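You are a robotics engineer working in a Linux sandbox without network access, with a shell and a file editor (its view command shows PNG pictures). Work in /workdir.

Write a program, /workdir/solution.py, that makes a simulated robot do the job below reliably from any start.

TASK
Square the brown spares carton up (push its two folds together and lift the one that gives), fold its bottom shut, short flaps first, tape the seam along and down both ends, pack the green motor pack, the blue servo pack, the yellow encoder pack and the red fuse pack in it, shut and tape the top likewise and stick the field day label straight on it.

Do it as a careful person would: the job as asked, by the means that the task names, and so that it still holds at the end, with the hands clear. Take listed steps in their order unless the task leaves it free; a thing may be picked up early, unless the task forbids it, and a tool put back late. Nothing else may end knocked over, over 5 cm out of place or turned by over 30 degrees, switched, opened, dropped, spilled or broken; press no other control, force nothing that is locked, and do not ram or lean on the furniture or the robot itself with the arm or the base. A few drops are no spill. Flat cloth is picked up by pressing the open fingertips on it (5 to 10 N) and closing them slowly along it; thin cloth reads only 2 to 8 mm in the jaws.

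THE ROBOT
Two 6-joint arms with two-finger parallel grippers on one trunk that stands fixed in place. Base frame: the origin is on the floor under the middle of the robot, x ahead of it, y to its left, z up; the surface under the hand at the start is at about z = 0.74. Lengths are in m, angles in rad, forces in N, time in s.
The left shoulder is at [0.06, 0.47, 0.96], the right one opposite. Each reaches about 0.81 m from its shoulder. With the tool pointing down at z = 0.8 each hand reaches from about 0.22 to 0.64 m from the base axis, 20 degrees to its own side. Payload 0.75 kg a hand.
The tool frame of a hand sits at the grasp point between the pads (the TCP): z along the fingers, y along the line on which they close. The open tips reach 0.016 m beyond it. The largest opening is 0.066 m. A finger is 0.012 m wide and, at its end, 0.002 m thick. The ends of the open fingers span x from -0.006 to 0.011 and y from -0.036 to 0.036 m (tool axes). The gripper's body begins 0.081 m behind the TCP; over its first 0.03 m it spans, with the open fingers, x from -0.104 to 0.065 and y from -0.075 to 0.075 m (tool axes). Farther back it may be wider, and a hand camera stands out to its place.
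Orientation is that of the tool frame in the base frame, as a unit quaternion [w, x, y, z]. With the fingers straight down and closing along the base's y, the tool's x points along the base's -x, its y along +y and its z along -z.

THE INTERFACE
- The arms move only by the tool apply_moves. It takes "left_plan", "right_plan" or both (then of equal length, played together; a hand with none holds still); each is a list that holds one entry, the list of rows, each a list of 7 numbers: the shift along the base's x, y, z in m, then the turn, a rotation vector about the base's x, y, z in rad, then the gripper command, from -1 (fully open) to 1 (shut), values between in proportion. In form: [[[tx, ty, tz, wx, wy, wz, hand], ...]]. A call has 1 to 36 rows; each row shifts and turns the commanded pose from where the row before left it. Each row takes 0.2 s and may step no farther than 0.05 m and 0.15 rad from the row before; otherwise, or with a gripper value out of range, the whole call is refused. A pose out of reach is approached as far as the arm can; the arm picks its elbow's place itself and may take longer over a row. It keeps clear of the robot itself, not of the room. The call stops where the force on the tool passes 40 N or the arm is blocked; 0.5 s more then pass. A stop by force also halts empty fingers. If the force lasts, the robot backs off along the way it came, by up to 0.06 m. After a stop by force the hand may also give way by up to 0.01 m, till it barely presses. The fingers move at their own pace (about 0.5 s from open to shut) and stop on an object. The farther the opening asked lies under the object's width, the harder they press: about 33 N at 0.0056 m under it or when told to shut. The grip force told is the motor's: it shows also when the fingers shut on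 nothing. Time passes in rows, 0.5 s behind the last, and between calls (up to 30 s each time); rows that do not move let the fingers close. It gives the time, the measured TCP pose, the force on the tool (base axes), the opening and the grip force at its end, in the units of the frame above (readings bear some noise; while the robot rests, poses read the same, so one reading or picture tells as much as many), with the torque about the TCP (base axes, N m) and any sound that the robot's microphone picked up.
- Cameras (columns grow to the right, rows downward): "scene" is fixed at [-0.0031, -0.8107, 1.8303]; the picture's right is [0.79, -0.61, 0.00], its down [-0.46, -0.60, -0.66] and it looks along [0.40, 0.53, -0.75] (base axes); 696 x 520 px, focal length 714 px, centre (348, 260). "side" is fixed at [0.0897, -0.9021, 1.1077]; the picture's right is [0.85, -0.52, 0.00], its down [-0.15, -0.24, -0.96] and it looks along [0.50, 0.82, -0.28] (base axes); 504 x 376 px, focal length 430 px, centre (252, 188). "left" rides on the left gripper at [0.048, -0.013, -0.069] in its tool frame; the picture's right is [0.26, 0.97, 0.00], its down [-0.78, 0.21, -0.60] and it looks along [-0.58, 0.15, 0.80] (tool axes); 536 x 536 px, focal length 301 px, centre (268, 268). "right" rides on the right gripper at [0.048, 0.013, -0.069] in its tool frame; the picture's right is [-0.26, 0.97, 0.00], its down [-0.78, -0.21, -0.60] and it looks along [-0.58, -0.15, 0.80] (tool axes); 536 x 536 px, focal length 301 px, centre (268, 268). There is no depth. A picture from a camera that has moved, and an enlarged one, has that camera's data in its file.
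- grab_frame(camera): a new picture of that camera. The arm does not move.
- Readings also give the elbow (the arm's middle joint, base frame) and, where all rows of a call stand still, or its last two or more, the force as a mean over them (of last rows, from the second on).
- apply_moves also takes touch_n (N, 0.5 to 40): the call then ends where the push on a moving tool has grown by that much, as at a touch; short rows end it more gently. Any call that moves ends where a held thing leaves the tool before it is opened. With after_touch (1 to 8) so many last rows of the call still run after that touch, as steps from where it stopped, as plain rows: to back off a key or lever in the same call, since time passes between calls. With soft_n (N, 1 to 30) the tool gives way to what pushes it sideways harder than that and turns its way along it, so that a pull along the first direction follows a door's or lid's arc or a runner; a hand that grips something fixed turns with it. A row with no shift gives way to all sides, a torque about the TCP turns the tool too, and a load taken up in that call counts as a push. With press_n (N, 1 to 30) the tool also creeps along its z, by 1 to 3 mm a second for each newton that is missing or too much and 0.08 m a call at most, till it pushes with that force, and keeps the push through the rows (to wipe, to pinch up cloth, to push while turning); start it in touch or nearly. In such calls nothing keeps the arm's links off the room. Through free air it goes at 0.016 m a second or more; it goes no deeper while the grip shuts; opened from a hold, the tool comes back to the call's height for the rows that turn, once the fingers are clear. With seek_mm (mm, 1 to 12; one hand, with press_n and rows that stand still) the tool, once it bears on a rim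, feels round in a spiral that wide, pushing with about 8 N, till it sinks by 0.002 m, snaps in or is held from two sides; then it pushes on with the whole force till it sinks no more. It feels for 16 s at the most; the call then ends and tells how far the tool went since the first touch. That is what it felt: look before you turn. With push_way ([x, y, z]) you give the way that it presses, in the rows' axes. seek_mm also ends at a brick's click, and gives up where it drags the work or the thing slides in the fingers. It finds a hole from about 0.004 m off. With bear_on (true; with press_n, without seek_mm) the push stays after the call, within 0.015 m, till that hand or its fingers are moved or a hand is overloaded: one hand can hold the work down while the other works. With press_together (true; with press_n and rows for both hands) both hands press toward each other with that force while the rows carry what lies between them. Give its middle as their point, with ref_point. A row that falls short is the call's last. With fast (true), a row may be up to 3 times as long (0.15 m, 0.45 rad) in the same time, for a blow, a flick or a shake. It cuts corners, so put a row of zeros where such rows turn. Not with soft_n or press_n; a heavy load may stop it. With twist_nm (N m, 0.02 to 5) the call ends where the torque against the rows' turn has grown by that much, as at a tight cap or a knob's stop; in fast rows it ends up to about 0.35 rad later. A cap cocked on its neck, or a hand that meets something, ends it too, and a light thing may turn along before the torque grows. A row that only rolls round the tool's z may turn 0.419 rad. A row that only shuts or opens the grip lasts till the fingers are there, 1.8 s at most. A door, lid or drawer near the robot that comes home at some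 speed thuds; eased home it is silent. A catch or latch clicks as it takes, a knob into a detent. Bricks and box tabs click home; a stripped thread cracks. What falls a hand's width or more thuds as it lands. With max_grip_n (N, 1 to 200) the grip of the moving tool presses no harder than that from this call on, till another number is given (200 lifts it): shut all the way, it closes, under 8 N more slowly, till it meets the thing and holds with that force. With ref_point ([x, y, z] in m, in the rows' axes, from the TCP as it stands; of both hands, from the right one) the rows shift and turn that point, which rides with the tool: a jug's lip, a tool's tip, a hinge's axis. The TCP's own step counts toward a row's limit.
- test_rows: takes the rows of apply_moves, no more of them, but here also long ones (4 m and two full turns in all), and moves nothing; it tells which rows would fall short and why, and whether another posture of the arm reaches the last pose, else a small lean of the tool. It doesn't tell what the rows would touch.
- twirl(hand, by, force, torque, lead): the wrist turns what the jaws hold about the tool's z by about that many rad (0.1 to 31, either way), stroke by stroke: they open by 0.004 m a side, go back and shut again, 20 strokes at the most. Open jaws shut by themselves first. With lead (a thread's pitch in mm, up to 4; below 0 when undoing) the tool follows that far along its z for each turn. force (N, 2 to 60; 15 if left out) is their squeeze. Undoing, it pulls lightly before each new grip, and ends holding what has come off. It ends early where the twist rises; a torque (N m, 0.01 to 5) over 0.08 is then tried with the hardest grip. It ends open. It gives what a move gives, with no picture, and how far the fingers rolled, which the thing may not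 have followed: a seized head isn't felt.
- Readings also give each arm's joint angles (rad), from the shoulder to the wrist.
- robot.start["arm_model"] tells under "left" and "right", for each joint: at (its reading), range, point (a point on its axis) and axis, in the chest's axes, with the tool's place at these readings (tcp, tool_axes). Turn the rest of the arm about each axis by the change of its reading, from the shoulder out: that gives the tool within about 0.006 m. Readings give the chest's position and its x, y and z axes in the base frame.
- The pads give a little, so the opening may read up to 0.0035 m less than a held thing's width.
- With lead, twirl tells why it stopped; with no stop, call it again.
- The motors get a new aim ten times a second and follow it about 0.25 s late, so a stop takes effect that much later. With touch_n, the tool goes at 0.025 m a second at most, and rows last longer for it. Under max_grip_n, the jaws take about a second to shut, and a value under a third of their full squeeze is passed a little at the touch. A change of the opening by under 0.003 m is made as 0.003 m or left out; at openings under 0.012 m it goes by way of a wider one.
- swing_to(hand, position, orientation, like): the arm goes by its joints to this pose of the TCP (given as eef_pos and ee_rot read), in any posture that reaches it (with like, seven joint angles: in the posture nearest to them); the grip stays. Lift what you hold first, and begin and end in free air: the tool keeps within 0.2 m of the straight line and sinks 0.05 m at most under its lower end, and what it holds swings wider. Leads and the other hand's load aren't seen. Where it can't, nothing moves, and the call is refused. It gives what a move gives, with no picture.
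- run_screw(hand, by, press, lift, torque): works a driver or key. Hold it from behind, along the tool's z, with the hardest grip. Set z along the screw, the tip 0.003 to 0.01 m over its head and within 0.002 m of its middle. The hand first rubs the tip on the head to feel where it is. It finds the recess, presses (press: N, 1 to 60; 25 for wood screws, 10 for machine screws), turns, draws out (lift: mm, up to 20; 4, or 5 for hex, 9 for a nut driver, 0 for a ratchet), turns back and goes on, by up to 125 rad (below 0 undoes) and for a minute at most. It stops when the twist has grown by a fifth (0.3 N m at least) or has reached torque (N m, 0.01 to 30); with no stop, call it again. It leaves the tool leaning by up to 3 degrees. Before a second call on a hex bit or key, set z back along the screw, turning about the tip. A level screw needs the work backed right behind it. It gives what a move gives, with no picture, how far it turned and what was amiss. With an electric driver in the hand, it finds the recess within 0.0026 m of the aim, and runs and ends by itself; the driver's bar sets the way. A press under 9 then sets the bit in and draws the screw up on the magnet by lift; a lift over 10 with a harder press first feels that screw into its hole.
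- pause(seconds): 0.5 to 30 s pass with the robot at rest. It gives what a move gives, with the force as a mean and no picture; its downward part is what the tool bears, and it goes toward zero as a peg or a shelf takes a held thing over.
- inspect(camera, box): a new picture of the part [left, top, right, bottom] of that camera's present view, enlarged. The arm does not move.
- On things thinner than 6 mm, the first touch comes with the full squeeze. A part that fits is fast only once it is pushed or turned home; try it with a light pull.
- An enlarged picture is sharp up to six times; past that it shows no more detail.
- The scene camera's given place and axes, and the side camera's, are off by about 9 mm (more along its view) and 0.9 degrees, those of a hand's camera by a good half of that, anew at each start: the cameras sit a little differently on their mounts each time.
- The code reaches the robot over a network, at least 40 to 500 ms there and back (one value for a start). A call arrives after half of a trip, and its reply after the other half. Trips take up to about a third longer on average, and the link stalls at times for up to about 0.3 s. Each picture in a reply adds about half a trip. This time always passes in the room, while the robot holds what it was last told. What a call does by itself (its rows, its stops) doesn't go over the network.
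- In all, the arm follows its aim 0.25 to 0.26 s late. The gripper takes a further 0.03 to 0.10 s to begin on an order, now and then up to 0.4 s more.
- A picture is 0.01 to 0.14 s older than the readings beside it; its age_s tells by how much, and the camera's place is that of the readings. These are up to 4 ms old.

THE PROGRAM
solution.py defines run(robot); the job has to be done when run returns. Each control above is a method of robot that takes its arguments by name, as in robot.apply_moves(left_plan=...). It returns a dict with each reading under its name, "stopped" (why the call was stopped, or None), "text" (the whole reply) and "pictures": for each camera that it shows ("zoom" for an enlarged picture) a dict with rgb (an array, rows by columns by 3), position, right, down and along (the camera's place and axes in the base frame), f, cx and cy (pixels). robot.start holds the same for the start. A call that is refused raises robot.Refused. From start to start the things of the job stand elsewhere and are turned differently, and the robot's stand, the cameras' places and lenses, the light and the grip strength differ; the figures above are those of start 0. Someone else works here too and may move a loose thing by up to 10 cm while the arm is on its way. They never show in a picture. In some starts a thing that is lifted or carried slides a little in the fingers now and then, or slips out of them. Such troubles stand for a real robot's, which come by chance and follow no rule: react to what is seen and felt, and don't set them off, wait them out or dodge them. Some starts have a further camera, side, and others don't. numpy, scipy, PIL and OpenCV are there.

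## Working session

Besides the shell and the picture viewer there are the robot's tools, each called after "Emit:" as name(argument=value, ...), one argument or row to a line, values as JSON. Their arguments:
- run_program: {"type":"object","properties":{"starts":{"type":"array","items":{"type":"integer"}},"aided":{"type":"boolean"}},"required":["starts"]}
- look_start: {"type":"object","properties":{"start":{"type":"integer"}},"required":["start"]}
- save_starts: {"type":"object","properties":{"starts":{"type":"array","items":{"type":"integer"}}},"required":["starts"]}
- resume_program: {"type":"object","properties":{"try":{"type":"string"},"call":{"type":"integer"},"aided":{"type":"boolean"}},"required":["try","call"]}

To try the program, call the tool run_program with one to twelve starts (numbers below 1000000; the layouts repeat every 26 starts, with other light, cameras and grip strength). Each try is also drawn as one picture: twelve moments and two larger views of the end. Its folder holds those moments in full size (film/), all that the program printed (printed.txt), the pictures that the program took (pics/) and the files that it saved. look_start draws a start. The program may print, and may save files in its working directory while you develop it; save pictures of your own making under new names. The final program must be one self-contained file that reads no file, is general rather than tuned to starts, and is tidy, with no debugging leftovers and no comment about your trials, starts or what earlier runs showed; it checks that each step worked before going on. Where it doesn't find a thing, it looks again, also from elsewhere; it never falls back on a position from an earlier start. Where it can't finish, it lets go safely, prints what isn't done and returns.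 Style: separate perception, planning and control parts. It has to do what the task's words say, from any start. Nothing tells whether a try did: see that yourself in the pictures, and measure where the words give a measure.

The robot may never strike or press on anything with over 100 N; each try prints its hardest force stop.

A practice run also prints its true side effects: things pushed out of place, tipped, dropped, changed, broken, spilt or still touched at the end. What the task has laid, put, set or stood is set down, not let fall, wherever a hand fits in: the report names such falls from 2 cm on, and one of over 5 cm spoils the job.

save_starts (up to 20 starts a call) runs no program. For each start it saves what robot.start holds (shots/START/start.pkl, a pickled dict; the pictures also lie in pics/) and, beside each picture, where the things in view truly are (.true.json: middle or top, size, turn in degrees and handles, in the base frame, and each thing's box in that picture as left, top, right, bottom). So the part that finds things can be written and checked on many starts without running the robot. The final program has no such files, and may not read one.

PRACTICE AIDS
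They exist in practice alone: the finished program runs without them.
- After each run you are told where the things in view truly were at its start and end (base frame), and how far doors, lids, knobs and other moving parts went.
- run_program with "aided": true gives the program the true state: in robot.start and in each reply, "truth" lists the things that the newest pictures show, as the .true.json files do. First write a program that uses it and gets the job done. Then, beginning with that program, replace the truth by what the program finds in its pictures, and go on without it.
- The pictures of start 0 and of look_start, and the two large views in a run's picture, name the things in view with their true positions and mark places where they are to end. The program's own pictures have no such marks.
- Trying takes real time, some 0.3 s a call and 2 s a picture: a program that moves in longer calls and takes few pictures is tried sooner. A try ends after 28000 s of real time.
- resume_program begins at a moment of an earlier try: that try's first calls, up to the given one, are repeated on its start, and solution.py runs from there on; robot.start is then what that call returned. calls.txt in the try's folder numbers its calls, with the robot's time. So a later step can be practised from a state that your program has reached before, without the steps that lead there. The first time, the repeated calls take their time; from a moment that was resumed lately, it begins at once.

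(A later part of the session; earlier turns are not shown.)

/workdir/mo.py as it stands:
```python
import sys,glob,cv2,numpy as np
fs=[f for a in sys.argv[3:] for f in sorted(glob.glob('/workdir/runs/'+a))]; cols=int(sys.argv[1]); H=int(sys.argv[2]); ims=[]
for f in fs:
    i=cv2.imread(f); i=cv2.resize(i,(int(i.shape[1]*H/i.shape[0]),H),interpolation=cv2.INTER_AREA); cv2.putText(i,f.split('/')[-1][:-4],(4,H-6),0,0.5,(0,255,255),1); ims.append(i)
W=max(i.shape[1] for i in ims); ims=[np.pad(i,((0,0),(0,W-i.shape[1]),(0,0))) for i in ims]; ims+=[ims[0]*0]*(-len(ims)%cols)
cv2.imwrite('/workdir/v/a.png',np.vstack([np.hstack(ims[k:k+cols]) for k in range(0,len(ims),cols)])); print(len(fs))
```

```bash
cd /workdir; cat src/e_moves.py; cat src/b_things.py
```

```text
# ======================================================================
# Planning: the paths on which the hands work on the things. Angles given as plain numbers are in degrees.
# ======================================================================

MAX_GAP = 0.066
TIP = vec(0.0025, 0, 0.016)  # the point between the fingertips, in the tool frame
CAMERA, CAMERA_AIM = vec(0.048, 0, -0.069), 31  # where a hand's camera sits, and how far off the tool's z it sees best


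def tip_at(R, point):
    return Pose(point - R @ TIP, R)


def lean(toward, tilt):
    """The tool's axes when it leans back from upright toward a direction; the jaws close across that direction."""
    way, c, s = heading(bearing(toward)), math.cos(rad(tilt)), math.sin(rad(tilt))
    return axes_zx(-s * way - c * Z, c * way - s * Z)


def watching(target, toward, distance, slant):
    """The pose from which a hand's camera looks at a target, standing off toward a direction."""
    eye = target - distance * lean(toward, slant)[:, 2]
    R = lean(toward, slant - CAMERA_AIM)
    return Pose(eye - R @ CAMERA, R)


# For the left hand (the right one mirrors it): its place, the point of the table that it points at, and its roll.
SURVEY = (((0.36, 0.34, 1.08), (0.38, 0.33), 0), ((0.25, 0.35, 1.05), (0.45, 0.3), -30),
          ((0.3, 0.2, 1.15), (0.58, 0), 0), ((0.36, 0.14, 1.12), (0.42, -0.12), 0),
          ((0.4, 0.18, 1.1), (0.4, 0.14), 0), ((0.5, 0.22, 0.98), (0.56, 0.08), 0),
          ((0.5, 0.32, 1.0), (0.42, 0.12), -70), ((0.42, 0.12, 0.95), (0.44, 0.05), -110),
          ((0.34, 0.13, 0.97), (0.5, 0.16), -60), ((0.28, 0.28, 0.96), (0.44, 0.15), 70),
          ((0.44, 0.15, 1.0), (0.38, 0.1), 100), ((0.46, 0.4, 1.04), (0.45, 0.2), 120),
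          ((0.36, 0.55, 1.08), (0.44, 0.58), 20), ((0.45, 0.58, 1.06), (0.45, 0.6), -60))


def surveying(side, shoulder):
    """Poses from which a hand's camera sees the table from many sides; the two hands keep out of each other's way."""
    poses, mirror = [], vec(1, SIGN[side], 1)
    for place, target, roll in SURVEY[::SIGN[side]]:
        way = mirror * (vec(*target, TABLE) - place)
        poses.append(Pose(mirror * place, turn(way, SIGN[side] * rad(roll))
                          @ axes_zx(way, (shoulder - mirror * place) * (1, 1, 0))))
    return poses


def dragging(start, goal, spot, shoulder, tilt, force=9):
    """Fingertips pressed on a spot of the flat carton take it from one place to another."""
    frames = [start.middle.toward(goal.middle, k) for k in np.linspace(0, 1, 5)]
    toward = frames[2].inv()(shoulder) - spot
    poses = [frame * tip_at(lean(toward, tilt), spot + Z * 0.009) for frame in frames]
    pulls = [0.5 * force * unit(b.p - a.p + 1e-6) for a, b in zip(poses, poses[1:])]
    return ([poses[0].shifted(Z * 0.09), poses[0].shifted(Z * 0.012), poses[0].pushing(-Z * force)]
            + [pose.pushing(pull - Z * force) for pose, pull in zip(poses[1:], pulls)]
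            + [poses[-1].shifted(Z * 0.012), poses[-1].shifted(Z * 0.09)])


def at_fold(frame, side, x, z, tilt=40, inward=0.0, down=0.0):
    """Shut fingers that point at one of the lying carton's two outer folds."""
    way = SIGN[side] * frame.R[:, 0]
    R = axes_zy(way * math.tan(rad(tilt)) - Z, -frame.R[:, 0])
    return tip_at(R, frame((x, 0, z))).pushing(inward * way - down * Z)


def at_rising_fold(frame, angle, inward=0.0, down=0.0, outside=0.0, above=0.0):
    x, z = vec(LONG / 2 + outside, 0.002 + above) + SHORT * heading(rad(angle))[:2]
    return at_fold(frame, "right", x, z, 40 - 0.3 * min(angle, 60), inward, down)


FOLD_PUSH = ((2, 14), (8, 14), (15, 10), (30, 6), (50, 4), (70, 3), (90, 3))  # angle and force as the fold rises
OVERBEND = (100, 112, 125, 138)
STOP_AT_FOLD = -LONG / 2 - 0.006  # where the left fingers stand, for the carton to be pushed against
BESIDE_FOLDS = {"left": -LONG / 2 - 0.022, "right": LONG / 2 + SHORT + 0.022}


def squaring(frame):
    """The outline of both hands' moves in squaring the carton up."""
    paths = {side: [at_fold(frame, side, x, z) for z in (0.1, 0.004)] for side, x in BESIDE_FOLDS.items()}
    paths["left"] += [at_fold(frame, "left", STOP_AT_FOLD, 0.004)] + leaving_fold(frame)
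    paths["right"] += [at_rising_fold(frame, angle) for angle in (2, 30, 60, 90) + OVERBEND]
    return paths


def leaving_fold(frame):
    return [at_fold(frame, "left", -0.13, 0.035), at_fold(frame, "left", -0.26, 0.14)]


def clamp_axis(carton):
    """The line on which both hands hold the carton between them: the y axis of this frame."""
    if isinstance(carton, Sleeve):
        return carton.middle * flat_pose(0, 0, carton.rise[2] / 2 + BOARD, math.pi / 2)
    return carton.frame.shifted(Z * (0.095 if carton.inverted else 0.084))


def fork(side, axis, roll, out=0.0, force=0.0):
    """Parted fingertips on one end of the carton; the y axis of the frame runs from hand to hand."""
    way = SIGN[side] * axis.R[:, 1]
    R = turn(axis.R[:, 1], rad(roll)) @ lean(way, 90 - 13 * math.cos(rad(roll)))
    return tip_at(R, axis.p + way * (END + out)).pushing(-force * way)


def carrying(side, start, goal, first, roll, force=8):
    """One hand's part in moving the carton between both hands, rolling it over on the way or else sliding it."""
    ends = [Pose((*end.p[:2], TABLE + 0.16), end.R) if roll else end for end in (start, goal)]
    return ([fork(side, start, first, 0.04).shifted(Z * 0.17), fork(side, start, first, 0.022).shifted(Z * 0.01),
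             fork(side, start, first, 0.003), fork(side, start, first, 0, force)]
            + [fork(side, ends[0].toward(ends[1], k), first + k * roll, 0, force) for k in np.linspace(0, 1, 9)]
            + [fork(side, goal.shifted(-Z * 0.002), first + roll, 0, force),
               fork(side, goal, first + roll, 0.022).shifted(Z * 0.01), fork(side, goal, first + roll, 0.04).shifted(Z * 0.17)])


def on_flap(carton, way, angle, radius, off, shift=0.0):
    """A point by the flap that hinges toward a direction: so far from the hinge and off its outer face; and its normal."""
    short = abs(way @ carton.frame.R[:, 1]) > 0.5
    hinge = carton.frame((0, shift, carton.hinge - INSET * short)) + way * ((END if short else SIDE) - BOARD / 2)
    c, s = math.cos(rad(angle)), math.sin(rad(angle))
    normal = c * way + s * Z
    return hinge + radius * (c * Z - s * way) + off * normal, normal


# The paths on the flaps have two poses on the way in and three on the way out. The hand leans by so much more than usual.


def folding_short(carton, side, more):
    """Bends a short flap far into the carton, so that it stays down. The hand rights itself to clear the hinge."""
    way = SIGN[side] * carton.frame.R[:, 1]
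    first = min(math.degrees(carton.flaps[SIDES.index(side)]), 0) - 20

    def pose(angle, force=0.0):
        point, normal = on_flap(carton, way, angle, np.interp(angle, (0, 40), (0.056, 0.036)), 0.005)
        return tip_at(lean(way, np.interp(angle, (100, 150), (31, 15)) + more), point).pushing(-force * normal)

    return ([pose(first).shifted(Z * 0.08), pose(first)]
            + [pose(angle, np.interp(angle, (0, 53), (0, 7))) for angle in np.linspace(0, 156, 11)]
            + [pose(100), pose(55), pose(55).shifted(Z * 0.09)])


def folding_long(carton, side, more):
    """Folds a long flap down: the left hand the far one, the right hand the near one."""
    way = SIGN[side] * carton.frame.R[:, 0]
    R = lean(SIGN[side] * carton.frame.R[:, 1], 45 + 10 * SIGN[side] + more)
    first = min(math.degrees(carton.flaps[2 + SIDES.index(side)]), 0) - 15

    def pose(angle, force=0.0):
        edge, _ = on_flap(carton, way, angle, FLAP, 0, 0.05 - SIGN[side] * 0.012)
        c, s = math.cos(rad(max(angle, 0))), math.sin(rad(max(angle, 0)))
        return tip_at(R, edge + (0.017 * s + 0.01 * c) * way + (0.006 * s - 0.017 * c) * Z).pushing(
            -force * (c * way + s * Z))

    start = pose(first).shifted(way * 0.01)
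    return ([start.shifted(Z * 0.07), start]
            + [pose(angle, np.interp(angle, (-50, 30), (0, 6))) for angle in np.linspace(first, 90, 10)]
            + [pose(70), pose(30), pose(30).shifted(Z * 0.06)])


def spreading(carton, side, more):
    """Bends a long flap outward, so that a hand fits into the carton."""
    way = SIGN[side] * carton.frame.R[:, 0]
    R = lean(SIGN[side] * carton.frame.R[:, 1], 35 + 10 * SIGN[side] + more)

    def pose(angle, force=0.0):
        point, normal = on_flap(carton, way, -angle, 0.056, -0.004, 0.07)
        return tip_at(R, point).pushing(force * normal)

    start = pose(-max(math.degrees(carton.flaps[2 + SIDES.index(side)]), 0)).shifted(-way * 0.015)
    return ([start.shifted(Z * 0.07), start]
            + [pose(angle, np.interp(angle, (0, 53), (0, 6))) for angle in np.linspace(0, 108, 8)]
            + [pose(70), pose(40), pose(40).shifted(Z * 0.08)])


def holding_flaps(carton):
    """The open left fingers press both long flaps flat."""
    pose = carton.frame * tip_at(lean(heading(rad(75)), 55), vec(0, 0.04, carton.top + 0.004))
    return [pose.shifted(Z * 0.12), pose.shifted(Z * 0.05), pose.pushing(-Z * 15)]


def holding_aside(carton):
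    """The shut left fingers keep the far flap down, beside the tape's way."""
    pose = carton.frame * tip_at(lean(heading(rad(52)), 62), vec(0.058, 0.05, carton.top + 0.003))
    return [pose.shifted(Z * 0.035), pose.shifted(Z * 0.003), pose.pushing(-Z * 14)]


def gun_grip(tilt=31):
    """The right hand's pose in the gun's frame."""
    return Pose((-0.037, -0.018, -0.008), lean(-X, tilt))


def sagged(grip, times=1.0):
    """The grip once the lifted gun has sagged in the jaws."""
    return grip.toward(Pose((0.005, -0.002, 0.001), turn(Y, rad(6))).inv() * grip, times)


def fetching(pose):
    """The way down to the lying gun."""
    return [pose.shifted(Z * 0.17), pose.shifted(Z * 0.035), pose]


# The roller's way over the carton: its place along the seam and over the top, the gun's slope, and the forces with
# which it presses along the seam and down. The hand rests between these runs.
NEAR, FAR = -END - ROLLER_RADIUS, END + ROLLER_RADIUS
TAPE_RUNS = (
    ((NEAR - 0.03, 0.04, 60, 0, 0), (NEAR - 0.015, -0.055, 60, 0, 0)),
    ((NEAR, -0.055, 60, 0, 0), (NEAR, -0.055, 60, 5, 0), (NEAR, -0.015, 60, 5, 0), (NEAR, 0, 60, 2, -2),
     (NEAR + 0.004, 0.02, 60, 0, -2), (0.015 - END, 0.02, 60, 1, 0), (0.018 - END, ROLLER_RADIUS, 60, 0, 8),
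     (-0.05, ROLLER_RADIUS, 60, 0, 8)),
    ((0.04, ROLLER_RADIUS, 45, 0, 8), (0.098, ROLLER_RADIUS, 30, 0, 8), (0.108, ROLLER_RADIUS, 25, 0, 4),
     (END + 0.003, 0.011, 25, 0, 1), (FAR + 0.008, 0.004, 25, 0, 0), (FAR + 0.008, -0.008, 25, 0, 0)),
    ((FAR, -0.008, 25, -4, 0), (FAR, -0.025, 26, -4, 0), (FAR, -0.05, 36, -4, 0), (FAR, -0.056, 55, -3, 0),
     (FAR + 0.01, -0.065, 55, 0, 0), (FAR + 0.025, -0.05, 55, 0, 0)),
    ((FAR + 0.028, 0.03, 55, 0, 0), (0.05, 0.07, 60, 0, 0), (-0.15, 0.06, 60, 0, 0)))


def taping(carton, grip):
    """The right hand's paths for the runs of a taping."""
    seam = carton.frame.R[:, 1]

    def pose(place, height, slope, forward, down):
        roller, (c, s, _) = carton.frame((0, place, carton.top + height)), heading(rad(slope))
        R = axes_zx(-carton.frame.R[:, 0], -c * seam - s * Z)
        return (Pose(roller - R @ GUN_ROLLER, R) * grip).pushing(forward * seam - down * Z, roller)

    return [[pose(*point) for point in run] for run in TAPE_RUNS]


def pack_grip(size, tilt=8, sideways=0):
    """The hand's pose in a pack's frame: the jaws close along its y, and the hand leans toward its x."""
    return tip_at(turn(X, rad(sideways)) @ lean(X, tilt), Z * (size[2] / 2 - 0.016))


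# Where the packs go, in the middle of the carton where the short flaps pass them: across the seam, and on what.
LAYOUT = {"green": (0.029, None), "blue": (-0.031, None), "yellow": (-0.033, "blue"), "red": (0.036, "green")}


def stowed(carton, name, sizes):
    """A pack's frame as the hand lets go of it in the carton, and as it then lies.

    On the floor a pack lies along the seam and goes in tilted, for the hand to clear the wall; on top it lies across.
    """
    across, below = LAYOUT[name]
    size, level = sizes[name], 2 * BOARD + (sizes[below][2] if below else 0)
    lying = carton.frame * flat_pose(across, 0, level + size[2] / 2, rad(180 if below else -90))
    tilt = 0.0 if below else math.copysign(rad(10), across)
    return lying.turned(turn(carton.frame.R[:, 1], -tilt)).shifted(Z * abs(tilt) * size[1] / 2), lying


def descent(pose, height=0.09):
    """The way down to a pose along the tool's own axis."""
    return [pose.shifted(-pose.R[:, 2] * height), pose.shifted(-pose.R[:, 2] * 0.03), pose]


def label_grip(pitch, flip, skew=0):
    """The hand's pose in the label's frame as it pinches the free end."""
    R = turn(Z, rad(skew)) @ axes_zx(vec(1, 0, -math.tan(rad(pitch))), flip * Y)
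    return tip_at(R, vec(0.018 - LABEL[0] / 2, 0, -0.003))


def peeling(label, flip, skew):
    """Three poses to the label's free end, and three away with it."""
    pose = label * label_grip(20, flip, skew)
    back = -unit(pose.R[:, 2] * (1, 1, 0))
    return ([pose.shifted(0.05 * back + 0.1 * Z), pose.shifted(0.04 * back), pose]
            + [pose.shifted(label.R @ vec(-x, 0, z)) for x, z in ((0.03, 0.015), (0.08, 0.06), (0.08, 0.14))])


def laying(place, flip, skew):
    """Four poses lower the hanging label so that its far end lands first; in three more the fingers draw off it."""
    R = label_grip(35, flip, skew).R

    def pose(height, back=0.0):
        return place * tip_at(R, vec(LABEL[0] / 2 - math.sqrt(0.075 ** 2 - min(height, 0.05) ** 2) - back, 0, height))

    return [pose(0.1), pose(0.055), pose(0.03), pose(0.004), pose(0.006, 0.02), pose(0.015, 0.05), pose(0.08, 0.09)]


def dabbing(place, x, tilt):
    """Parted fingertips press the label on, leaning toward its far end."""
    pose = place * tip_at(lean(X, tilt), X * x)
    return [pose.shifted(Z * 0.015), pose.pushing(-Z * 8), pose.shifted(Z * 0.015)]


# ======================================================================
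# The things of the job
# ======================================================================

TABLE = 0.74


class Block:
    """A box with its middle at a pose."""

    SIGNS = np.array(list(itertools.product((-0.5, 0.5), repeat=3)))

    def __init__(self, pose, size):
        self.pose, self.size = pose, np.array(size, float)

    @classmethod
    def spanning(cls, frame, *ranges):
        return cls(frame * Pose(np.mean(ranges, 1)), np.ptp(ranges, 1))

    def corners(self):
        return self.pose(self.SIGNS * self.size)

    def blocks(self):
        return [self]

    def pieces(self):
        return [self.corners()]

    def surface(self):
        """Points all over its faces."""
        steps = np.stack(np.meshgrid(*(np.linspace(-0.5, 0.5, 2 + int(s / 0.035)) for s in self.size)), -1)
        return self.pose(steps[np.abs(steps).max(-1) == 0.5] * self.size)

    def spun(self, quarters):
        """The same box, with its frame turned about z."""
        return Block(self.pose * flat_pose(0, 0, 0, quarters * math.pi / 2), self.size[[quarters % 2, 1 - quarters % 2, 2]])

    def distance(self, points):
        """How far points are outside the box; negative inside."""
        beyond = np.abs(self.pose.inv()(points)) - self.size / 2
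        return np.linalg.norm(np.maximum(beyond, 0), axis=-1) + np.minimum(beyond.max(-1), 0)


def standing_on(level, size, x, y, yaw):
    return Block(flat_pose(x, y, level + size[2] / 2, yaw), size)


def drum(frame, x, y, radius, low, high):
    """Points round an upright cylinder."""
    return frame([vec(x, y, z) + radius * heading(k * math.pi / 12) for k in range(24) for z in (low, high)])


PACKS = {"green": (0.096, 0.042, 0.040), "blue": (0.062, 0.046, 0.034),
         "yellow": (0.054, 0.048, 0.038), "red": (0.066, 0.038, 0.024)}

# The carton: its walls between the creases, and its flaps. The short flaps hinge a little nearer the middle.
LONG, SHORT, TALL, FLAP, BOARD = 0.22, 0.15, 0.102, 0.075, 0.0035
INSET = 0.004
FLAT = 0.03  # the angle of the short walls as it comes
END, SIDE = LONG / 2 + BOARD, SHORT / 2 + BOARD  # from the standing carton's middle to its outer faces


class Sleeve:
    """The lying carton, with its short walls raised by an angle.

    Its frame is on the table under the long wall that lies on it: x runs to the fold that lifts, y to the top end.
    """

    def __init__(self, frame, angle=FLAT):
        self.frame, self.angle = frame, angle
        self.rise = SHORT * vec(math.cos(angle), 0, math.sin(angle))
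        self.middle = frame * Pose(X * self.rise[0] / 2)

    @classmethod
    def flat(cls, x, y, yaw):
        return cls(flat_pose(x, y, TABLE, yaw) * Pose(-X * SHORT / 2))

    def pieces(self):
        """The corners of its walls and of its flaps."""
        half = LONG / 2 + BOARD * math.sin(self.angle)
        return [self.frame([vec(x, y, z) + k * self.rise for x in (-length, length) for y in (-width, width)
                            for z in (0, 2 * BOARD + 0.001) for k in (0, 1)])
                for length, width in ((half, TALL / 2), (half - 0.003, TALL / 2 + FLAP - 0.001))]

    def blocks(self):
        length, width = END + abs(self.rise[0]) / 2, TALL / 2 + FLAP
        return [Block.spanning(self.middle, (-length, length), (-width, width), (0, self.rise[2] + 2 * BOARD))]


class Carton:
    """The standing carton. Its frame is on the table under its middle: x across the seam, y along it.

    The upper flaps' angles (0 upright, a quarter turn shut) are those at +y, -y, +x and -x.
    """

    def __init__(self, frame, inverted, flaps):
        self.frame, self.inverted, self.flaps = frame, inverted, np.array(flaps, float)
        self.hinge = TALL + (FLAP if inverted else BOARD / 2)
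        self.top = self.hinge + BOARD / 2

    def moved(self, frame):
        return Carton(frame, self.inverted, self.flaps)

    def folded(self, *degrees):
        return Carton(self.frame, self.inverted, np.radians(degrees))

    def blocks(self):
        parts = [Block.spanning(self.frame, (-SIDE, SIDE), (-END, END), (0, self.hinge))]
        for k, angle in enumerate(self.flaps):
            reach, width, height = (END, SHORT, self.hinge - INSET) if k < 2 else (SIDE, LONG, self.hinge)
            hinge = (self.frame * flat_pose(0, 0, height, rad((90, -90, 0, 180)[k]))
                     * Pose((reach - BOARD / 2, 0, 0), turn(Y, -angle)))
            parts.append(Block.spanning(hinge, (-BOARD / 2, BOARD / 2), (-width / 2, width / 2), (0, FLAP)))
        return parts

    def pieces(self):
        return [block.corners() for block in self.blocks()]


# The tape gun in its own frame, as it lies: x from the handle to the roller, z up along the roll's axis.
GUN_LEVEL = 0.029
GUN_WEIGHT, GUN_BALANCE = 4.5, vec(0.025, 0.005, 0)
GUN_HUB = vec(0.0345, 0.008, 0)
GUN_ROLLER, ROLLER_RADIUS = vec(0.1415, -0.0505, 0), 0.012


class Gun:
    def __init__(self, frame):
        self.frame = frame
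        self.handle = Block.spanning(frame, (-0.153, -0.027), (-0.0265, -0.008), (-0.017, 0.017))

    def roll(self):
        return drum(self.frame, *GUN_HUB[:2], 0.054, -0.024, 0.024)

    def blocks(self):
        return [self.handle, Block.spanning(self.frame, (-0.03, 0.088), (-0.046, 0.062), (-0.029, 0.029)),
                Block.spanning(self.frame, (0.08, 0.154), (-0.063, -0.02), (-0.029, 0.029))]

    def pieces(self):
        """Its red parts."""
        return [drum(self.frame, *GUN_HUB[:2], 0.0365, 0.026, 0.027), self.handle.corners()]


# The label in its own frame: x runs from its free end to the end that sticks on the feeder.
LABEL = (0.093, 0.062, 0.0)
FEEDER_HEIGHT = 0.075


class Feeder:
    def __init__(self, frame):
        self.frame = frame  # that of the label which it offers

    def blocks(self):
        return [Block.spanning(self.frame, (-0.022, 0.096), (-0.045, 0.045), (-FEEDER_HEIGHT, 0)),
                Block(self.frame, LABEL)]

    def pieces(self):
        return [Block(self.frame, LABEL).corners()]


# Each thing has blocks, which cover it, and convex pieces, which show in its colour.
COLOURS = {**{name: name for name in PACKS}, "carton": "brown", "gun": "red", "feeder": "white"}
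TITLES = {**{name: name + " pack" for name in PACKS}, "carton": "carton", "gun": "tape gun", "feeder": "label"}


def middle(thing):
    return np.concatenate(thing.pieces()).mean(0)
```

```bash
cd /workdir; cat src/g_rig.py src/h_hands.py src/y_dev.py; cat exp/r.py; ls runs/067_start8 runs/067_start8/film
```

```text
# ======================================================================
# Control: moving the arms
# ======================================================================

ROW_TIME = 0.2


class Arm:
    """One arm: turns true tool poses into commands that make up for its offsets, sag and friction."""

    def __init__(self, side, start):
        self.side = side
        self.model = ArmModel(start["arm_model"][side], np.array(start["chest position"], float))
        self.offsets = np.zeros(6)  # true joint angles less the readings
        self.jaws = -1.0
        self.weight, self.balance = 0.0, np.zeros(3)  # of what it holds, in the tool frame
        self.update(start)
        self.hold()

    def update(self, reply):
        w, x, y, z = reply[self.side + "_ee_rot"]
        self.reported = Pose(reply[self.side + "_eef_pos"], Rotation.from_quat([x, y, z, w]).as_matrix())
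        self.read = np.array(reply[self.side + "_joint angles"], float)[self.model.used]
        self.force = np.array(reply[self.side + "_ft_force"], float)
        self.gap = float(reply[self.side + "_finger_gap"])

    def correct(self, offsets):
        self.offsets = offsets
        self.model.limits = self.model.ranges + np.column_stack([np.maximum(offsets, 0), np.minimum(offsets, 0)])

    @property
    def q(self):
        return self.read + self.offsets

    @property
    def pose(self):
        return self.model.chain(self.q)[0]

    def hold(self):
        """Take over the robot's own state after a stop: it aims at where it stands."""
        self.aim, self.sent, self.wanted = self.pose, self.reported, self.read
        self.lead, self.trim = np.zeros(6), np.zeros(6)

    def track(self, poses):
        track = self.model.follow(poses, self.q)
        if track is None or self.model.room(track) < 0:
            raise Trouble("a move of the %s arm is out of reach" % self.side)
        return track

    def bearing_load(self, pose, q):
        """The joint angles to aim at for the hand to be at a pose, whose true joint angles are q."""
        return q - self.offsets + self.model.give(q, pose.pushing(Z * self.weight, pose(self.balance)).load)

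    def row(self, pose, q):
        wanted = self.bearing_load(pose, q) + self.trim
        self.lead = np.clip(self.lead + 10 * (wanted - self.wanted), -JOINT_FRICTION, JOINT_FRICTION)
        command = self.model.chain(wanted + self.lead)[0]
        step = np.r_[command.p - self.sent.p, to_rotvec(command.R @ self.sent.R.T)]
        step[:3] *= min(1.0, 0.0495 / max(norm(step[:3]), 1e-9))
        step[3:] *= min(1.0, 0.149 / max(norm(step[3:]), 1e-9))
        self.sent = Pose(self.sent.p + step[:3], from_rotvec(step[3:]) @ self.sent.R)
        self.aim, self.wanted = pose, wanted
        return [float(v) for v in step] + [self.jaws]

    @property
    def aimed(self):
        return self.track([self.aim])[0]


class Rig:
    """Both arms. Goals are true tool poses, given as {side: pose or list of poses}."""

    def __init__(self, robot):
        self.robot = robot
        self.arms = {s: Arm(s, robot.start) for s in SIDES}
        self.heard = []

    def __getitem__(self, side):
        return self.arms[side]

    def note(self, reply):
        self.heard += [line for line in reply["text"].splitlines() if line.startswith("heard")]
        for arm in self.arms.values():
            arm.update(reply)
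        return reply

    def jump(self, side, q):
        """Let the robot go to these near joint angles by its own way; its aim is known from then on."""
        arm = self[side]
        aim = arm.model.chain(q)[0]
        wanted, like = arm.bearing_load(aim, q), np.zeros(7)
        like[arm.model.used] = wanted
        command = arm.model.chain(wanted)[0]
        x, y, z, w = Rotation.from_matrix(command.R).as_quat()
        reply = self.note(self.robot.swing_to(hand=side, position=command.p.tolist(), orientation=[w, x, y, z],
                                              like=like.tolist()))
        arm.hold()
        if reply["stopped"]:
            raise Trouble(reply["stopped"])
        arm.aim, arm.sent, arm.wanted = aim, command, wanted

    def take_over(self, side):
        self.jump(side, self[side].q)

    def play(self, paths):
        """Send each hand's poses, one a row."""
        tracks = {s: list(zip(poses, self[s].track(poses))) for s, poses in paths.items()}
        for first in range(0, max(len(t) for t in tracks.values()), 36):
            plans = {s + "_plan": [[self[s].row(*step) for step in t[first:first + 36]]] for s, t in tracks.items()}
            reply = self.note(self.robot.apply_moves(**plans))
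            if reply["stopped"]:
                for side in tracks:
                    self[side].hold()
                raise Trouble(reply["stopped"])
            if "out of reach" in reply["text"]:
                for side in tracks:
                    self.take_over(side)
                raise Trouble("a move fell short")

    def go(self, paths, speed=0.15, spin=0.6):
        """Move through waypoints along straight lines; the hands reach their n-th waypoints together."""
        paths = {s: [self[s].aim] + (p if isinstance(p, list) else [p]) for s, p in paths.items()}
        legs = max(len(p) for p in paths.values()) - 1
        paths = {s: p + [p[-1]] * (legs + 1 - len(p)) for s, p in paths.items()}
        steps = {s: [] for s in paths}
        for i in range(legs):
            seconds = 0.0
            for s, p in paths.items():
                distance, angle = p[i].gap(p[i + 1])
                seconds = max(seconds, distance / speed, angle / spin, norm(p[i + 1].load - p[i].load) / 12)
                if distance > 0.05:
                    self[s].trim = np.zeros(6)
            rows = max(1, math.ceil(seconds / ROW_TIME - 1e-6))
            for s, p in paths.items():
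                steps[s] += [p[i].toward(p[i + 1], k / rows) for k in range(1, rows + 1)]
        self.play(steps)

    def set_jaws(self, side, gap):
        jaws = float(np.clip(1 - 2 * gap / MAX_GAP, -1, 1))
        if jaws != self[side].jaws:
            self[side].jaws = jaws
            self.play({side: [self[side].aim]})

    def settle(self, sides, tolerance=0.0015, tries=2):
        """In free air, bring the hands onto their aims by making up for what the joints still miss."""
        for _ in range(tries):
            late = [self[s] for s in sides if self[s].pose.gap(self[s].aim)[0] > tolerance]
            for arm in late:
                arm.trim = arm.trim + np.clip(arm.aimed - arm.q, -0.03, 0.03)
            if late:
                self.play({arm.side: [arm.aim] for arm in late})

    def swing(self, goals, speed=0.22, spin=0.7):
        """Go to joint angles. The robot's own planner takes a wrist through its straight posture."""
        starts, rows = {}, 0
        for side, goal in goals.items():
            arm = self[side]
            arm.trim = np.zeros(6)
            stops = arm.model.stops(arm.aimed, goal)
            if len(stops) > 2:
                self.swing({side: stops[1]}, speed, spin)
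                self.jump(side, stops[2])
            starts[side] = arm.aimed
            probe = [arm.model.chain(q)[0] for q in np.linspace(starts[side], goal, 13)]
            seconds = 12 * max(max(np.divide(a.gap(b), (speed, spin))) for a, b in zip(probe, probe[1:]))
            rows = max(rows, math.ceil(seconds / ROW_TIME - 0.01))
        if rows:
            self.play({s: [self[s].model.chain(q)[0] for q in np.linspace(starts[s], goals[s], rows + 1)[1:]] for s in goals})

    def pause(self, seconds):
        self.note(self.robot.pause(seconds=seconds))


class Eyes:
    """Takes pictures and places them with the calibration."""

    def __init__(self, robot, rig):
        self.robot, self.rig = robot, rig
        self.calibration = Calibration({side: rig[side].model for side in SIDES})
        self.gains = {}

    def view(self, camera):
        return View(self.robot.grab_frame(camera=camera)["pictures"][camera], camera, self.rig.arms.get(camera))

    def read(self, view, hiding=None):
        """The view as a sight, without what lies behind the hiding balls."""
        self.calibration.place(view)
        if hiding is not None:
            view.cover(hiding)
        return Sight(view, self.gains[view.camera])

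    def calibrate(self, views):
        if self.calibration.fit(views) > 0.003:
            raise Trouble("the pictures don't agree well enough to calibrate the arms")
        for camera in Calibration.CAMERAS:
            self.gains[camera] = white_balance([view for view in views if view.camera == camera])
        for side in SIDES:
            self.rig[side].correct(self.calibration.offsets(side))
            self.rig.take_over(side)
        return [self.read(view) for view in views]


def part(move, first, last=None):
    """Some of a move's waypoints."""
    return {side: path[first:last] for side, path in move.paths.items()}


class Hands:
    """Takes the hands about the room on clear ways."""

    def __init__(self, rig, planner):
        self.rig, self.planner = rig, planner
        self.held = dict.fromkeys(SIDES)  # balls that cover what each hand holds, in its tool frame

    def balls(self, side):
        return self.planner.balls(side, [self.rig[side].aim], self.rig[side].gap, self.held[side])

    def travel(self, side, path, gap=None, other_stays=False):
        """Bring a hand to the start of a path, in the posture that suits all of it. The other hand makes way."""
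        arm, held = self.rig[side], self.held[side]
        margin, goal = arm.model.rate(path, arm.aimed)
        if margin < -0.2:
            raise Trouble("a move of the %s arm is out of reach" % side)
        widest = arm.gap if gap is None or held is not None else max(arm.gap, gap)

        def route():
            return self.planner.route(side, arm.aimed, goal, widest, held, self.balls(OTHER[side]))

        if np.abs(goal - arm.aimed).max() > 0.002:
            if not other_stays and (apart(self.planner.balls(side, along(path), widest, held), self.balls(OTHER[side])) < 0.05
                                    or not self.planner.can(route)):
                self.rest(OTHER[side])
            for q in route():
                self.rig.swing({side: q}, spin=0.7 if held is None else 0.4)
        if gap is not None and held is None:
            self.rig.set_jaws(side, gap)

    def begin(self, move):
        for k, (side, path) in enumerate(move.paths.items()):
            there = self.rig[side].aim.gap(path[0])[0] < 0.02
            self.travel(side, path, move.gap, k > 0 or there and len(move.paths) > 1)

    def rest(self, side):
        self.travel(side, [self.planner.home(side)], other_stays=True)

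    def hold(self, side, thing=None, grip=None, weight=0.0, balance=(0, 0, 0)):
        """Note what a hand holds from now on: a thing in its own frame, and the hand's pose in that frame."""
        arm = self.rig[side]
        self.held[side] = None if thing is None else swept(outline(thing), [grip.inv()])
        arm.weight, arm.balance = weight, np.zeros(3) if thing is None else grip.inv()(balance)

    def withdraw(self, side):
        """Draw a hand out of whatever it is doing: a little back, and up."""
        arm = self.rig[side]
        here = arm.pose
        inward = unit((arm.model.shoulder - here.p) * (1, 1, 0))
        rise = max(SAFE_LEVEL - 0.05 - here.p[2], 0)
        for height, back in ((rise, 0), (rise, 0.04), (rise / 2, 0.04), (0, 0)) if rise else ():
            drawn = here.shifted(-here.R[:, 2] * 0.025)
            path = [here, drawn, drawn.shifted(Z * height + inward * back)]
            if self.planner.can(arm.track, along(path)):
                self.rig.go({side: path}, speed=0.08)
                break
        self.rig.take_over(side)


class Scout:
    """Keeps the planner's world up to date by looking at it."""

    def __init__(self, eyes, hands):
        self.eyes, self.hands, self.rig, self.planner = eyes, hands, hands.rig, hands.planner

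    def sights(self, cameras):
        """Pictures from where the cameras are now."""
        return [self.eyes.read(self.eyes.view(camera), np.concatenate(
            [self.hands.balls(side) for side in SIDES if side != camera])) for camera in cameras]

    def look(self, target, sides, distance, around=0):
        """Pictures of a target by those of these hands that can get to see it."""
        sights = []
        for side in sides:
            if self.hands.held[side] is None and self.planner.can(self.planner.watch, side, target, distance, around):
                self.hands.begin(self.planner.watch(side, target, distance, around))
                sights += self.sights([side])
        return sights

    def sweep(self):
        """Pictures of the whole table."""
        sights = []
        for side, y in (("left", 0.4), ("left", 0.2), ("left", 0), ("right", -0.1), ("right", -0.35), ("right", -0.6)):
            for x, around in ((0.36, 25), (0.54, -25)):
                sights += self.look(vec(x, y, TABLE), [side], 0.36, around)
        return sights + self.sights(["scene"])

    def survey(self):
        """Calibrate the arms and the cameras, and find everything."""
        rig, views = self.rig, []
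        for side in SIDES:
            rig.take_over(side)
            rig.set_jaws(side, MAX_GAP)
        for k, poses in enumerate(zip(*(surveying(side, rig[side].model.shoulder) for side in SIDES))):
            rig.swing({side: rig[side].model.rate([pose], rig[side].aimed)[1] for side, pose in zip(SIDES, poses)})
            views += [self.eyes.view(camera) for camera in SIDES + ("scene",) * (k in (0, len(SURVEY) - 1))]
        sights = self.eyes.calibrate(views)
        if self.chart(sights):
            missing = self.chart(sights + self.sweep())
            if missing:
                raise Trouble("not to be seen: " + ", ".join(TITLES[name] for name in missing))

    def chart(self, sights):
        """Make the world from these pictures; returns the names of the things that they don't show."""
        things = {name: thing for name in COLOURS if (thing := self.find(sights, name))}
        edge = table_edge(sights)
        known = [block for thing in things.values() for block in thing.blocks()]
        self.planner.world = World(edge, things, clutter(sights, edge, known))
        return [name for name in COLOURS if name not in things]

    @staticmethod
    def find(sights, name, guess=None):
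        if name in PACKS:
            return find_pack(sights, name)
        if name != "carton":
            return find_gun(sights) if name == "gun" else find_feeder(sights)
        if guess is None:
            return find_flat_carton(sights)
        return find_sleeve(sights, guess) if isinstance(guess, Sleeve) else find_carton(sights, guess)

    def locate(self, name, sides=None, sights=()):
        """Find a thing anew: in the pictures given, then from near where it was, then all over the table."""
        things, sights = self.planner.world.things, list(sights)
        target = middle(things[name])
        sides = sides or (SIDES if name == "carton" else ["left" if target[1] > -0.03 else "right"])
        distance = 0.4 if name == "carton" else 0.3
        looks = [functools.partial(self.look, target, sides, distance + more, around)
                 for more, around in ((0, 0), (0.06, 50), (0.06, -50))]
        for look in [list] * bool(sights) + looks + [self.sweep]:
            sights += look()
            if sights and (thing := self.find(sights, name, things[name])):
                things[name] = thing
                return thing
        raise Trouble("the %s is not to be seen" % TITLES[name])

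    def stays(self, name, sides):
        """Whether a thing that these hands have come to is where it was taken to be. If not, it is found anew."""
        before = self.planner.world.things[name]
        sights = self.sights([side for side in sides if self.hands.held[side] is None])
        if name not in PACKS and shown_in_place(sights + self.sights(["scene"]), COLOURS[name], before):
            return True
        now = self.locate(name, sights=sights if name in PACKS else ())
        return norm(middle(now) - middle(before)) < 0.015


# ---------------------------------------------------------------- development helpers
import pickle, json, os, glob, io, time, traceback
np.set_printoptions(precision=3, suppress=True, linewidth=170)
_G = globals()


class _P(pickle.Pickler):
    def persistent_id(self, o):
        if isinstance(o, type) and _G.get(o.__name__) is o and o.__module__ == Pose.__module__: return o.__name__
        if isinstance(o, Tap): return '@robot'


def dumps(o):
    b = io.BytesIO(); _P(b).dump(o); return b.getvalue()


def loads(b, robot=None):
    class U(pickle.Unpickler):
        def persistent_load(self, k): return robot if k == '@robot' else _G[k]
    return U(io.BytesIO(b)).load()


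class Tap:
    """Wraps the robot; logs every call and keeps the newest truth."""
    def __init__(self, robot):
        self._r = robot; self.start = robot.start; self.Refused = robot.Refused
        self.truth = {}; self.n = 0; self.k = 0; self.job = None; self.last = robot.start; self.log = open('log.txt', 'w')
        self._take(robot.start)
    def _take(self, r):
        self.fresh = set()
        for t in r.get('truth') or []:
            k = t['name'].replace('brown spares ', ''); self.truth[k] = t; self.fresh.add(k)
        if 'left_eef_pos' in r: self.last = r
    def say(self, *a):
        self.log.write('# ' + ' '.join(str(x) for x in a) + '\n'); self.log.flush()
    def __getattr__(self, name):
        f = getattr(self._r, name)
        def call(**k):
            try: r = f(**k)
            except self.Refused as e:
                self.say('REFUSED', name, e); raise
            self.n += 1; self._take(r)
            o = {a: b for a, b in k.items() if not a.endswith('_plan') and a not in ('position', 'orientation', 'like')}
            n = [(a[0], len(b[0])) for a, b in k.items() if a.endswith('_plan')]
            who = [f.name for f in traceback.extract_stack()[:-1] if f.name not in ('play', 'go', 'run', '<module>', 'call', 'wrapped')][-3:]
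            s = '%d %s %s%s t=%s %s' % (self.n, name[:5], n or '', o or '', self.last.get('time_s'), '/'.join(who))
            if r.get('stopped'): s += ' STOP=' + str(r['stopped'])
            if 'left_eef_pos' in r and name != 'grab_frame':
                for h in SIDES:
                    if self.job and (h + '_plan' in k or k.get('hand') == h or name == 'pause'):
                        a = self.job.rig[h]; q = np.array(r[h + '_joint angles'])[a.model.used] + a.offsets; m = a.model.chain(q)[0]
                        s += ' |%s p%s e%s f%s g%.0f' % (h[0], m.p, ((m.p - a.aim.p) * 1000).round().astype(int), np.round(r[h + '_ft_force']).astype(int), 1000 * r[h + '_finger_gap'])
                extra = [l for l in r['text'].split('\n') if not l.startswith(('time_s', 'left_', 'right_', 'chest', 'truth', 'left joints', 'right joints', 'stops so far')) and l.strip()]
                if extra: s += ' || ' + '; '.join(extra)[:400]
            self.log.write(s + '\n'); self.log.flush()
            return r
        return call


def snap(tap, name, cam='scene', centre=None, size=0.5):
    """Saves a picture, enlarged about a point if one is given."""
    if centre is None:
        p = tap.grab_frame(camera=cam)['pictures'][cam]
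    else:
        c = tap.cams[cam]; d = np.array(centre) - c['position']; z = d @ c['along']
        u, v = c['cx'] + c['f'] * (d @ c['right']) / z, c['cy'] + c['f'] * (d @ c['down']) / z
        W, H = 2 * c['cx'], 2 * c['cy']; w = min(W, c['f'] * size / z) / 2; h = w * H / W
        u = min(max(u, w), W - w); v = min(max(v, h), H - h)
        p = tap.inspect(camera=cam, box=[int(u - w), int(v - h), int(u + w), int(v + h)])['pictures']['zoom']
    im = np.ascontiguousarray(p['rgb'][..., ::-1]); im = (255 * (im / 255.) ** 0.75).astype(np.uint8)
    cv2.putText(im, name, (5, 20), 0, 0.7, (0, 255, 255), 2)
    cv2.imwrite('s_%03d_%s.png' % (tap.n, name), im)
    return p


fp = lambda F: '(%.3f %.3f %.1f)' % (*F.p[:2], math.degrees(F.yaw))


def describe(t):
    if isinstance(t, Sleeve): return 'sleeve%s %.0f' % (fp(t.frame), math.degrees(t.angle))
    if isinstance(t, Carton): return 'carton%s %s %s' % (fp(t.frame), 'inv' if t.inverted else 'up', np.degrees(t.flaps).round())
    if isinstance(t, Block): return 'block%s h%.3f' % (fp(t.pose), t.size[2])
    return 'None' if t is None else fp(t.frame)


def true_carton(tap):
    T = tap.truth; s = ''
    if 'carton inside' in tap.fresh: s += ' in %s y%s t%s' % (T['carton inside']['top'], T['carton inside']['yaw'], T['carton inside'].get('tilt'))
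    for k in sorted(T):
        if 'now' in T[k] and k in tap.fresh: s += ' %s=%d' % (''.join(w[0] for w in k.split()[1:3]), T[k]['now'])
    return s


def gunstate(job, tap, tag=''):
    """In-hand error of the gun from truth."""
    a = job.rig['right']; tap.grab_frame(camera='right'); t = tap.truth['red tape gun']; G = a.pose * job.in_hand[1].grip.inv()
    c, h = G.inv()(np.array(t['centre'])), G.inv()(np.array(t['handles'][0])); d = c - h
    tap.say(tag, 'gun c', (c * 1000).round(), 'pitch %.1f pry %.1f' % (math.degrees(math.atan2(d[2], d[0])), math.degrees(math.atan2(d[1], d[0]) - math.atan2(0.0173, 0.0937))), '' if 'red tape gun' in tap.fresh else 'stale')


def dev_run(robot, until=None, hook=None, state=None):
    tap = Tap(robot); first = 0
    if state:
        fn, = glob.glob('/workdir/runs/%s_start*/state_*_%s.pkl' % tuple(state.split(':'))) if '_' not in state else glob.glob('/workdir/runs/%s/state_*_%s.pkl' % tuple(state.split(':')))
        first, job, tap.cams, tap.n, truth, last = loads(open(fn, 'rb').read(), tap); tap.truth = {**truth, **tap.truth}; tap.last = last
    else:
        tap.cams = {c: {k: v for k, v in p.items() if k != 'rgb'} for c, p in robot.start['pictures'].items()}; job = Job(tap)
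    tap.job = job; _G['TAP'] = tap

    def logged(name):
        f = _G[name]
        def wrapped(sights, *a):
            t0 = time.process_time(); r = f(sights, *a)
            tap.say(name, a[0] if a and isinstance(a[0], str) else '', describe(r) if not isinstance(r, Pose) else (r.p, np.degrees(to_rotvec(r.R))), '%.1fs' % (time.process_time() - t0),
                    ('TRUE' + true_carton(tap)) if 'carton' in name or 'sleeve' in name else '')
            if len(sights) < 8: open('f_%03d_%s.pkl' % (tap.n, name), 'wb').write(dumps(([(s.view, job.eyes.gains[s.view.camera]) for s in sights], a, r)))
            return r
        _G[name] = wrapped
    for name in [n for n in _G if n.startswith('find_')]: logged(name)
    init = Trouble.__init__
    def trouble(self, *a):
        Exception.__init__(self, *a)
        if 'choose' not in [f.name for f in traceback.extract_stack()[-2:]]: tap.say('TROUBLE', *a)
    Trouble.__init__ = trouble
    now = [first]
    def dump():
        last = {k: v for k, v in tap.last.items() if k in ('time_s',)}
        open('state_%02d_%d.pkl' % (now[0], tap.n), 'wb').write(dumps((now[0], job, tap.cams, tap.n, tap.truth, last)))
    approach = Job.approach
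    def dumping(self, *a):
        if not glob.glob('state_*_%d.pkl' % tap.n): dump()
        return approach(self, *a)
    Job.approach = dumping
    if hook and hook(job, tap): return job
    for i, (words, step) in enumerate(job.steps()):
        if i < first: continue
        now[0] = i
        for f in glob.glob('state_*_%d.pkl' % tap.n): os.remove(f)
        dump()
        if i == until: print('until', tap.n, tap.last['time_s']); return job
        tap.say('STEP', i, words, tap.n)
        if not job.attempt(words, step): print('FAILED at', i, tap.n); return job
    print('done', tap.n, tap.last['time_s'])
    return job
def hook(job,tap):
    go=Rig.go
    def go2(self,paths,*a):
        go(self,paths,*a); who=traceback.extract_stack()[-2].name
        if who=='tape':
            if 'right' in paths: gunstate(job,tap)
            snap(tap,'t','scene',job.carton.frame((0,0,0.2)),0.5); tap.say(true_carton(tap))
    Rig.go=go2
    job.tape()
    for s in job.scout.look(job.carton.frame((0,0,0.15)),SIDES,0.3): cv2.imwrite('s_%s.png'%s.view.camera,s.view.rgb[...,::-1])
    print(tap.n)
    return True
def run(robot): dev_run(robot, hook=hook, state='063_start8:305')
runs/067_start8:
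calls.txt
f_314_find_held_gun.pkl
f_362_find_carton.pkl
film
film.png
log.txt
pics
printed.txt
s_317_t.png
s_319_t.png
s_324_t.png
s_326_t.png
s_329_t.png
s_332_t.png
s_335_t.png
s_340_t.png
s_342_t.png
s_345_t.png
s_left.png
s_right.png
solution.py
state_05_305.pkl

runs/067_start8/film:
00_587s.png
01_609s.png
02_609s.png
03_611s.png
04_611s.png
05_647s.png
06_647s.png
07_683s.png
08_683s.png
09_720s.png
10_720s.png
11_721s.png
```

```bash
cd /workdir; python3 mo.py 4 300 "067_start8/s_*.png"
```

```text
12
```

View /workdir/v/a.png

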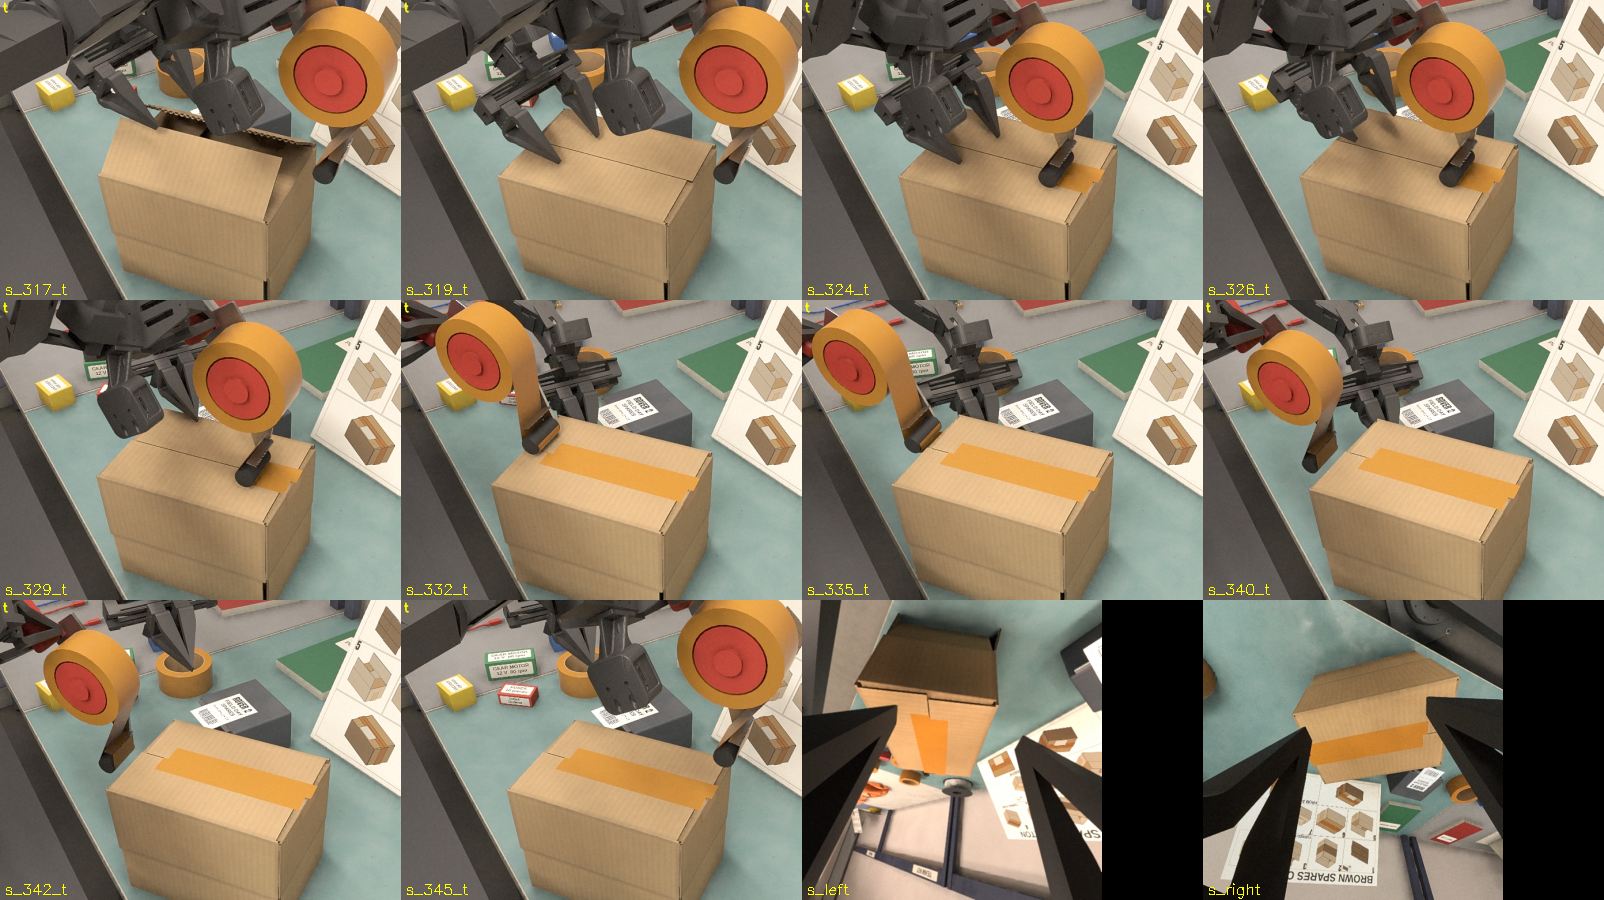

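```bash
cd /workdir; python3 mo.py 2 520 "067_start8/s_3[34][0259]_t.png"; ls exp | tr '\n' ' '; cat exp/e37.py | head -120
```

```text
5
e1.py e10.py e11.py e12.py e13.py e14.py e15.py e16.py e17.py e18.py e19.py e2.py e20.py e21.py e22.py e23.py e24.py e25.py e26.py e27.py e28.py e29.py e3.py e30.py e31.py e32.py e33.py e34.py e35.py e36.py e37.py e38.py e4.py e5.py e6.py e7.py e8.py e9.py h26.py h30.py p.py r.py s1.py def run(robot):
    tap,rig=begin(robot,'049:268'); dry=robot.start.get('dry'); a=rig['left']; t=tap.truth['field day label']; print(t,tap.truth.get('label feeder'))
    L=flat_pose(*t['centre'],rad(t['yaw']+90)).shifted(SH); u=L.R[:,0]
    for k in (1,-1): print(k,a.model.rate([(L*lgrip(20,k)).shifted(-u*0.05+Z*0.1),L*lgrip(20,k)]))
    G=L*lgrip(20,-1); z=G.R[:,2]
    def st(tag,c=None):
        snap(tap,tag,'side',a.pose(vec(0,0,0.04)),0.22); save(tap,tag,cview(tap,'left').rgb); t=tap.truth['field day label']; print(tag,t['centre'],t['yaw'],t.get('tilt'),t['size'],a.gap,tap.last['left_finger_force'],tap.n)
    rig.set_jaws({'left':0.03}); rig.swing({'left':at(lean(rad(150),rad(30)),TIP,(0.42,0.15,1.0))}); rig.swing({'left':[G.shifted(-u*0.05+Z*0.15),G]}); rig.go({'left':G.shifted(-u*0.04)}); rig.settle(['left']); st('near')
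    rig.go({'left':G},speed=0.04); rig.settle(['left']); st('at'); rig.set_jaws({'left':0}); st('shut')
    rig.go({'left':G.shifted(-u*0.03+Z*0.015)},speed=0.02); st('pull')
    rig.go({'left':G.shifted(-u*0.08+Z*0.06)},speed=0.03); st('off')
```

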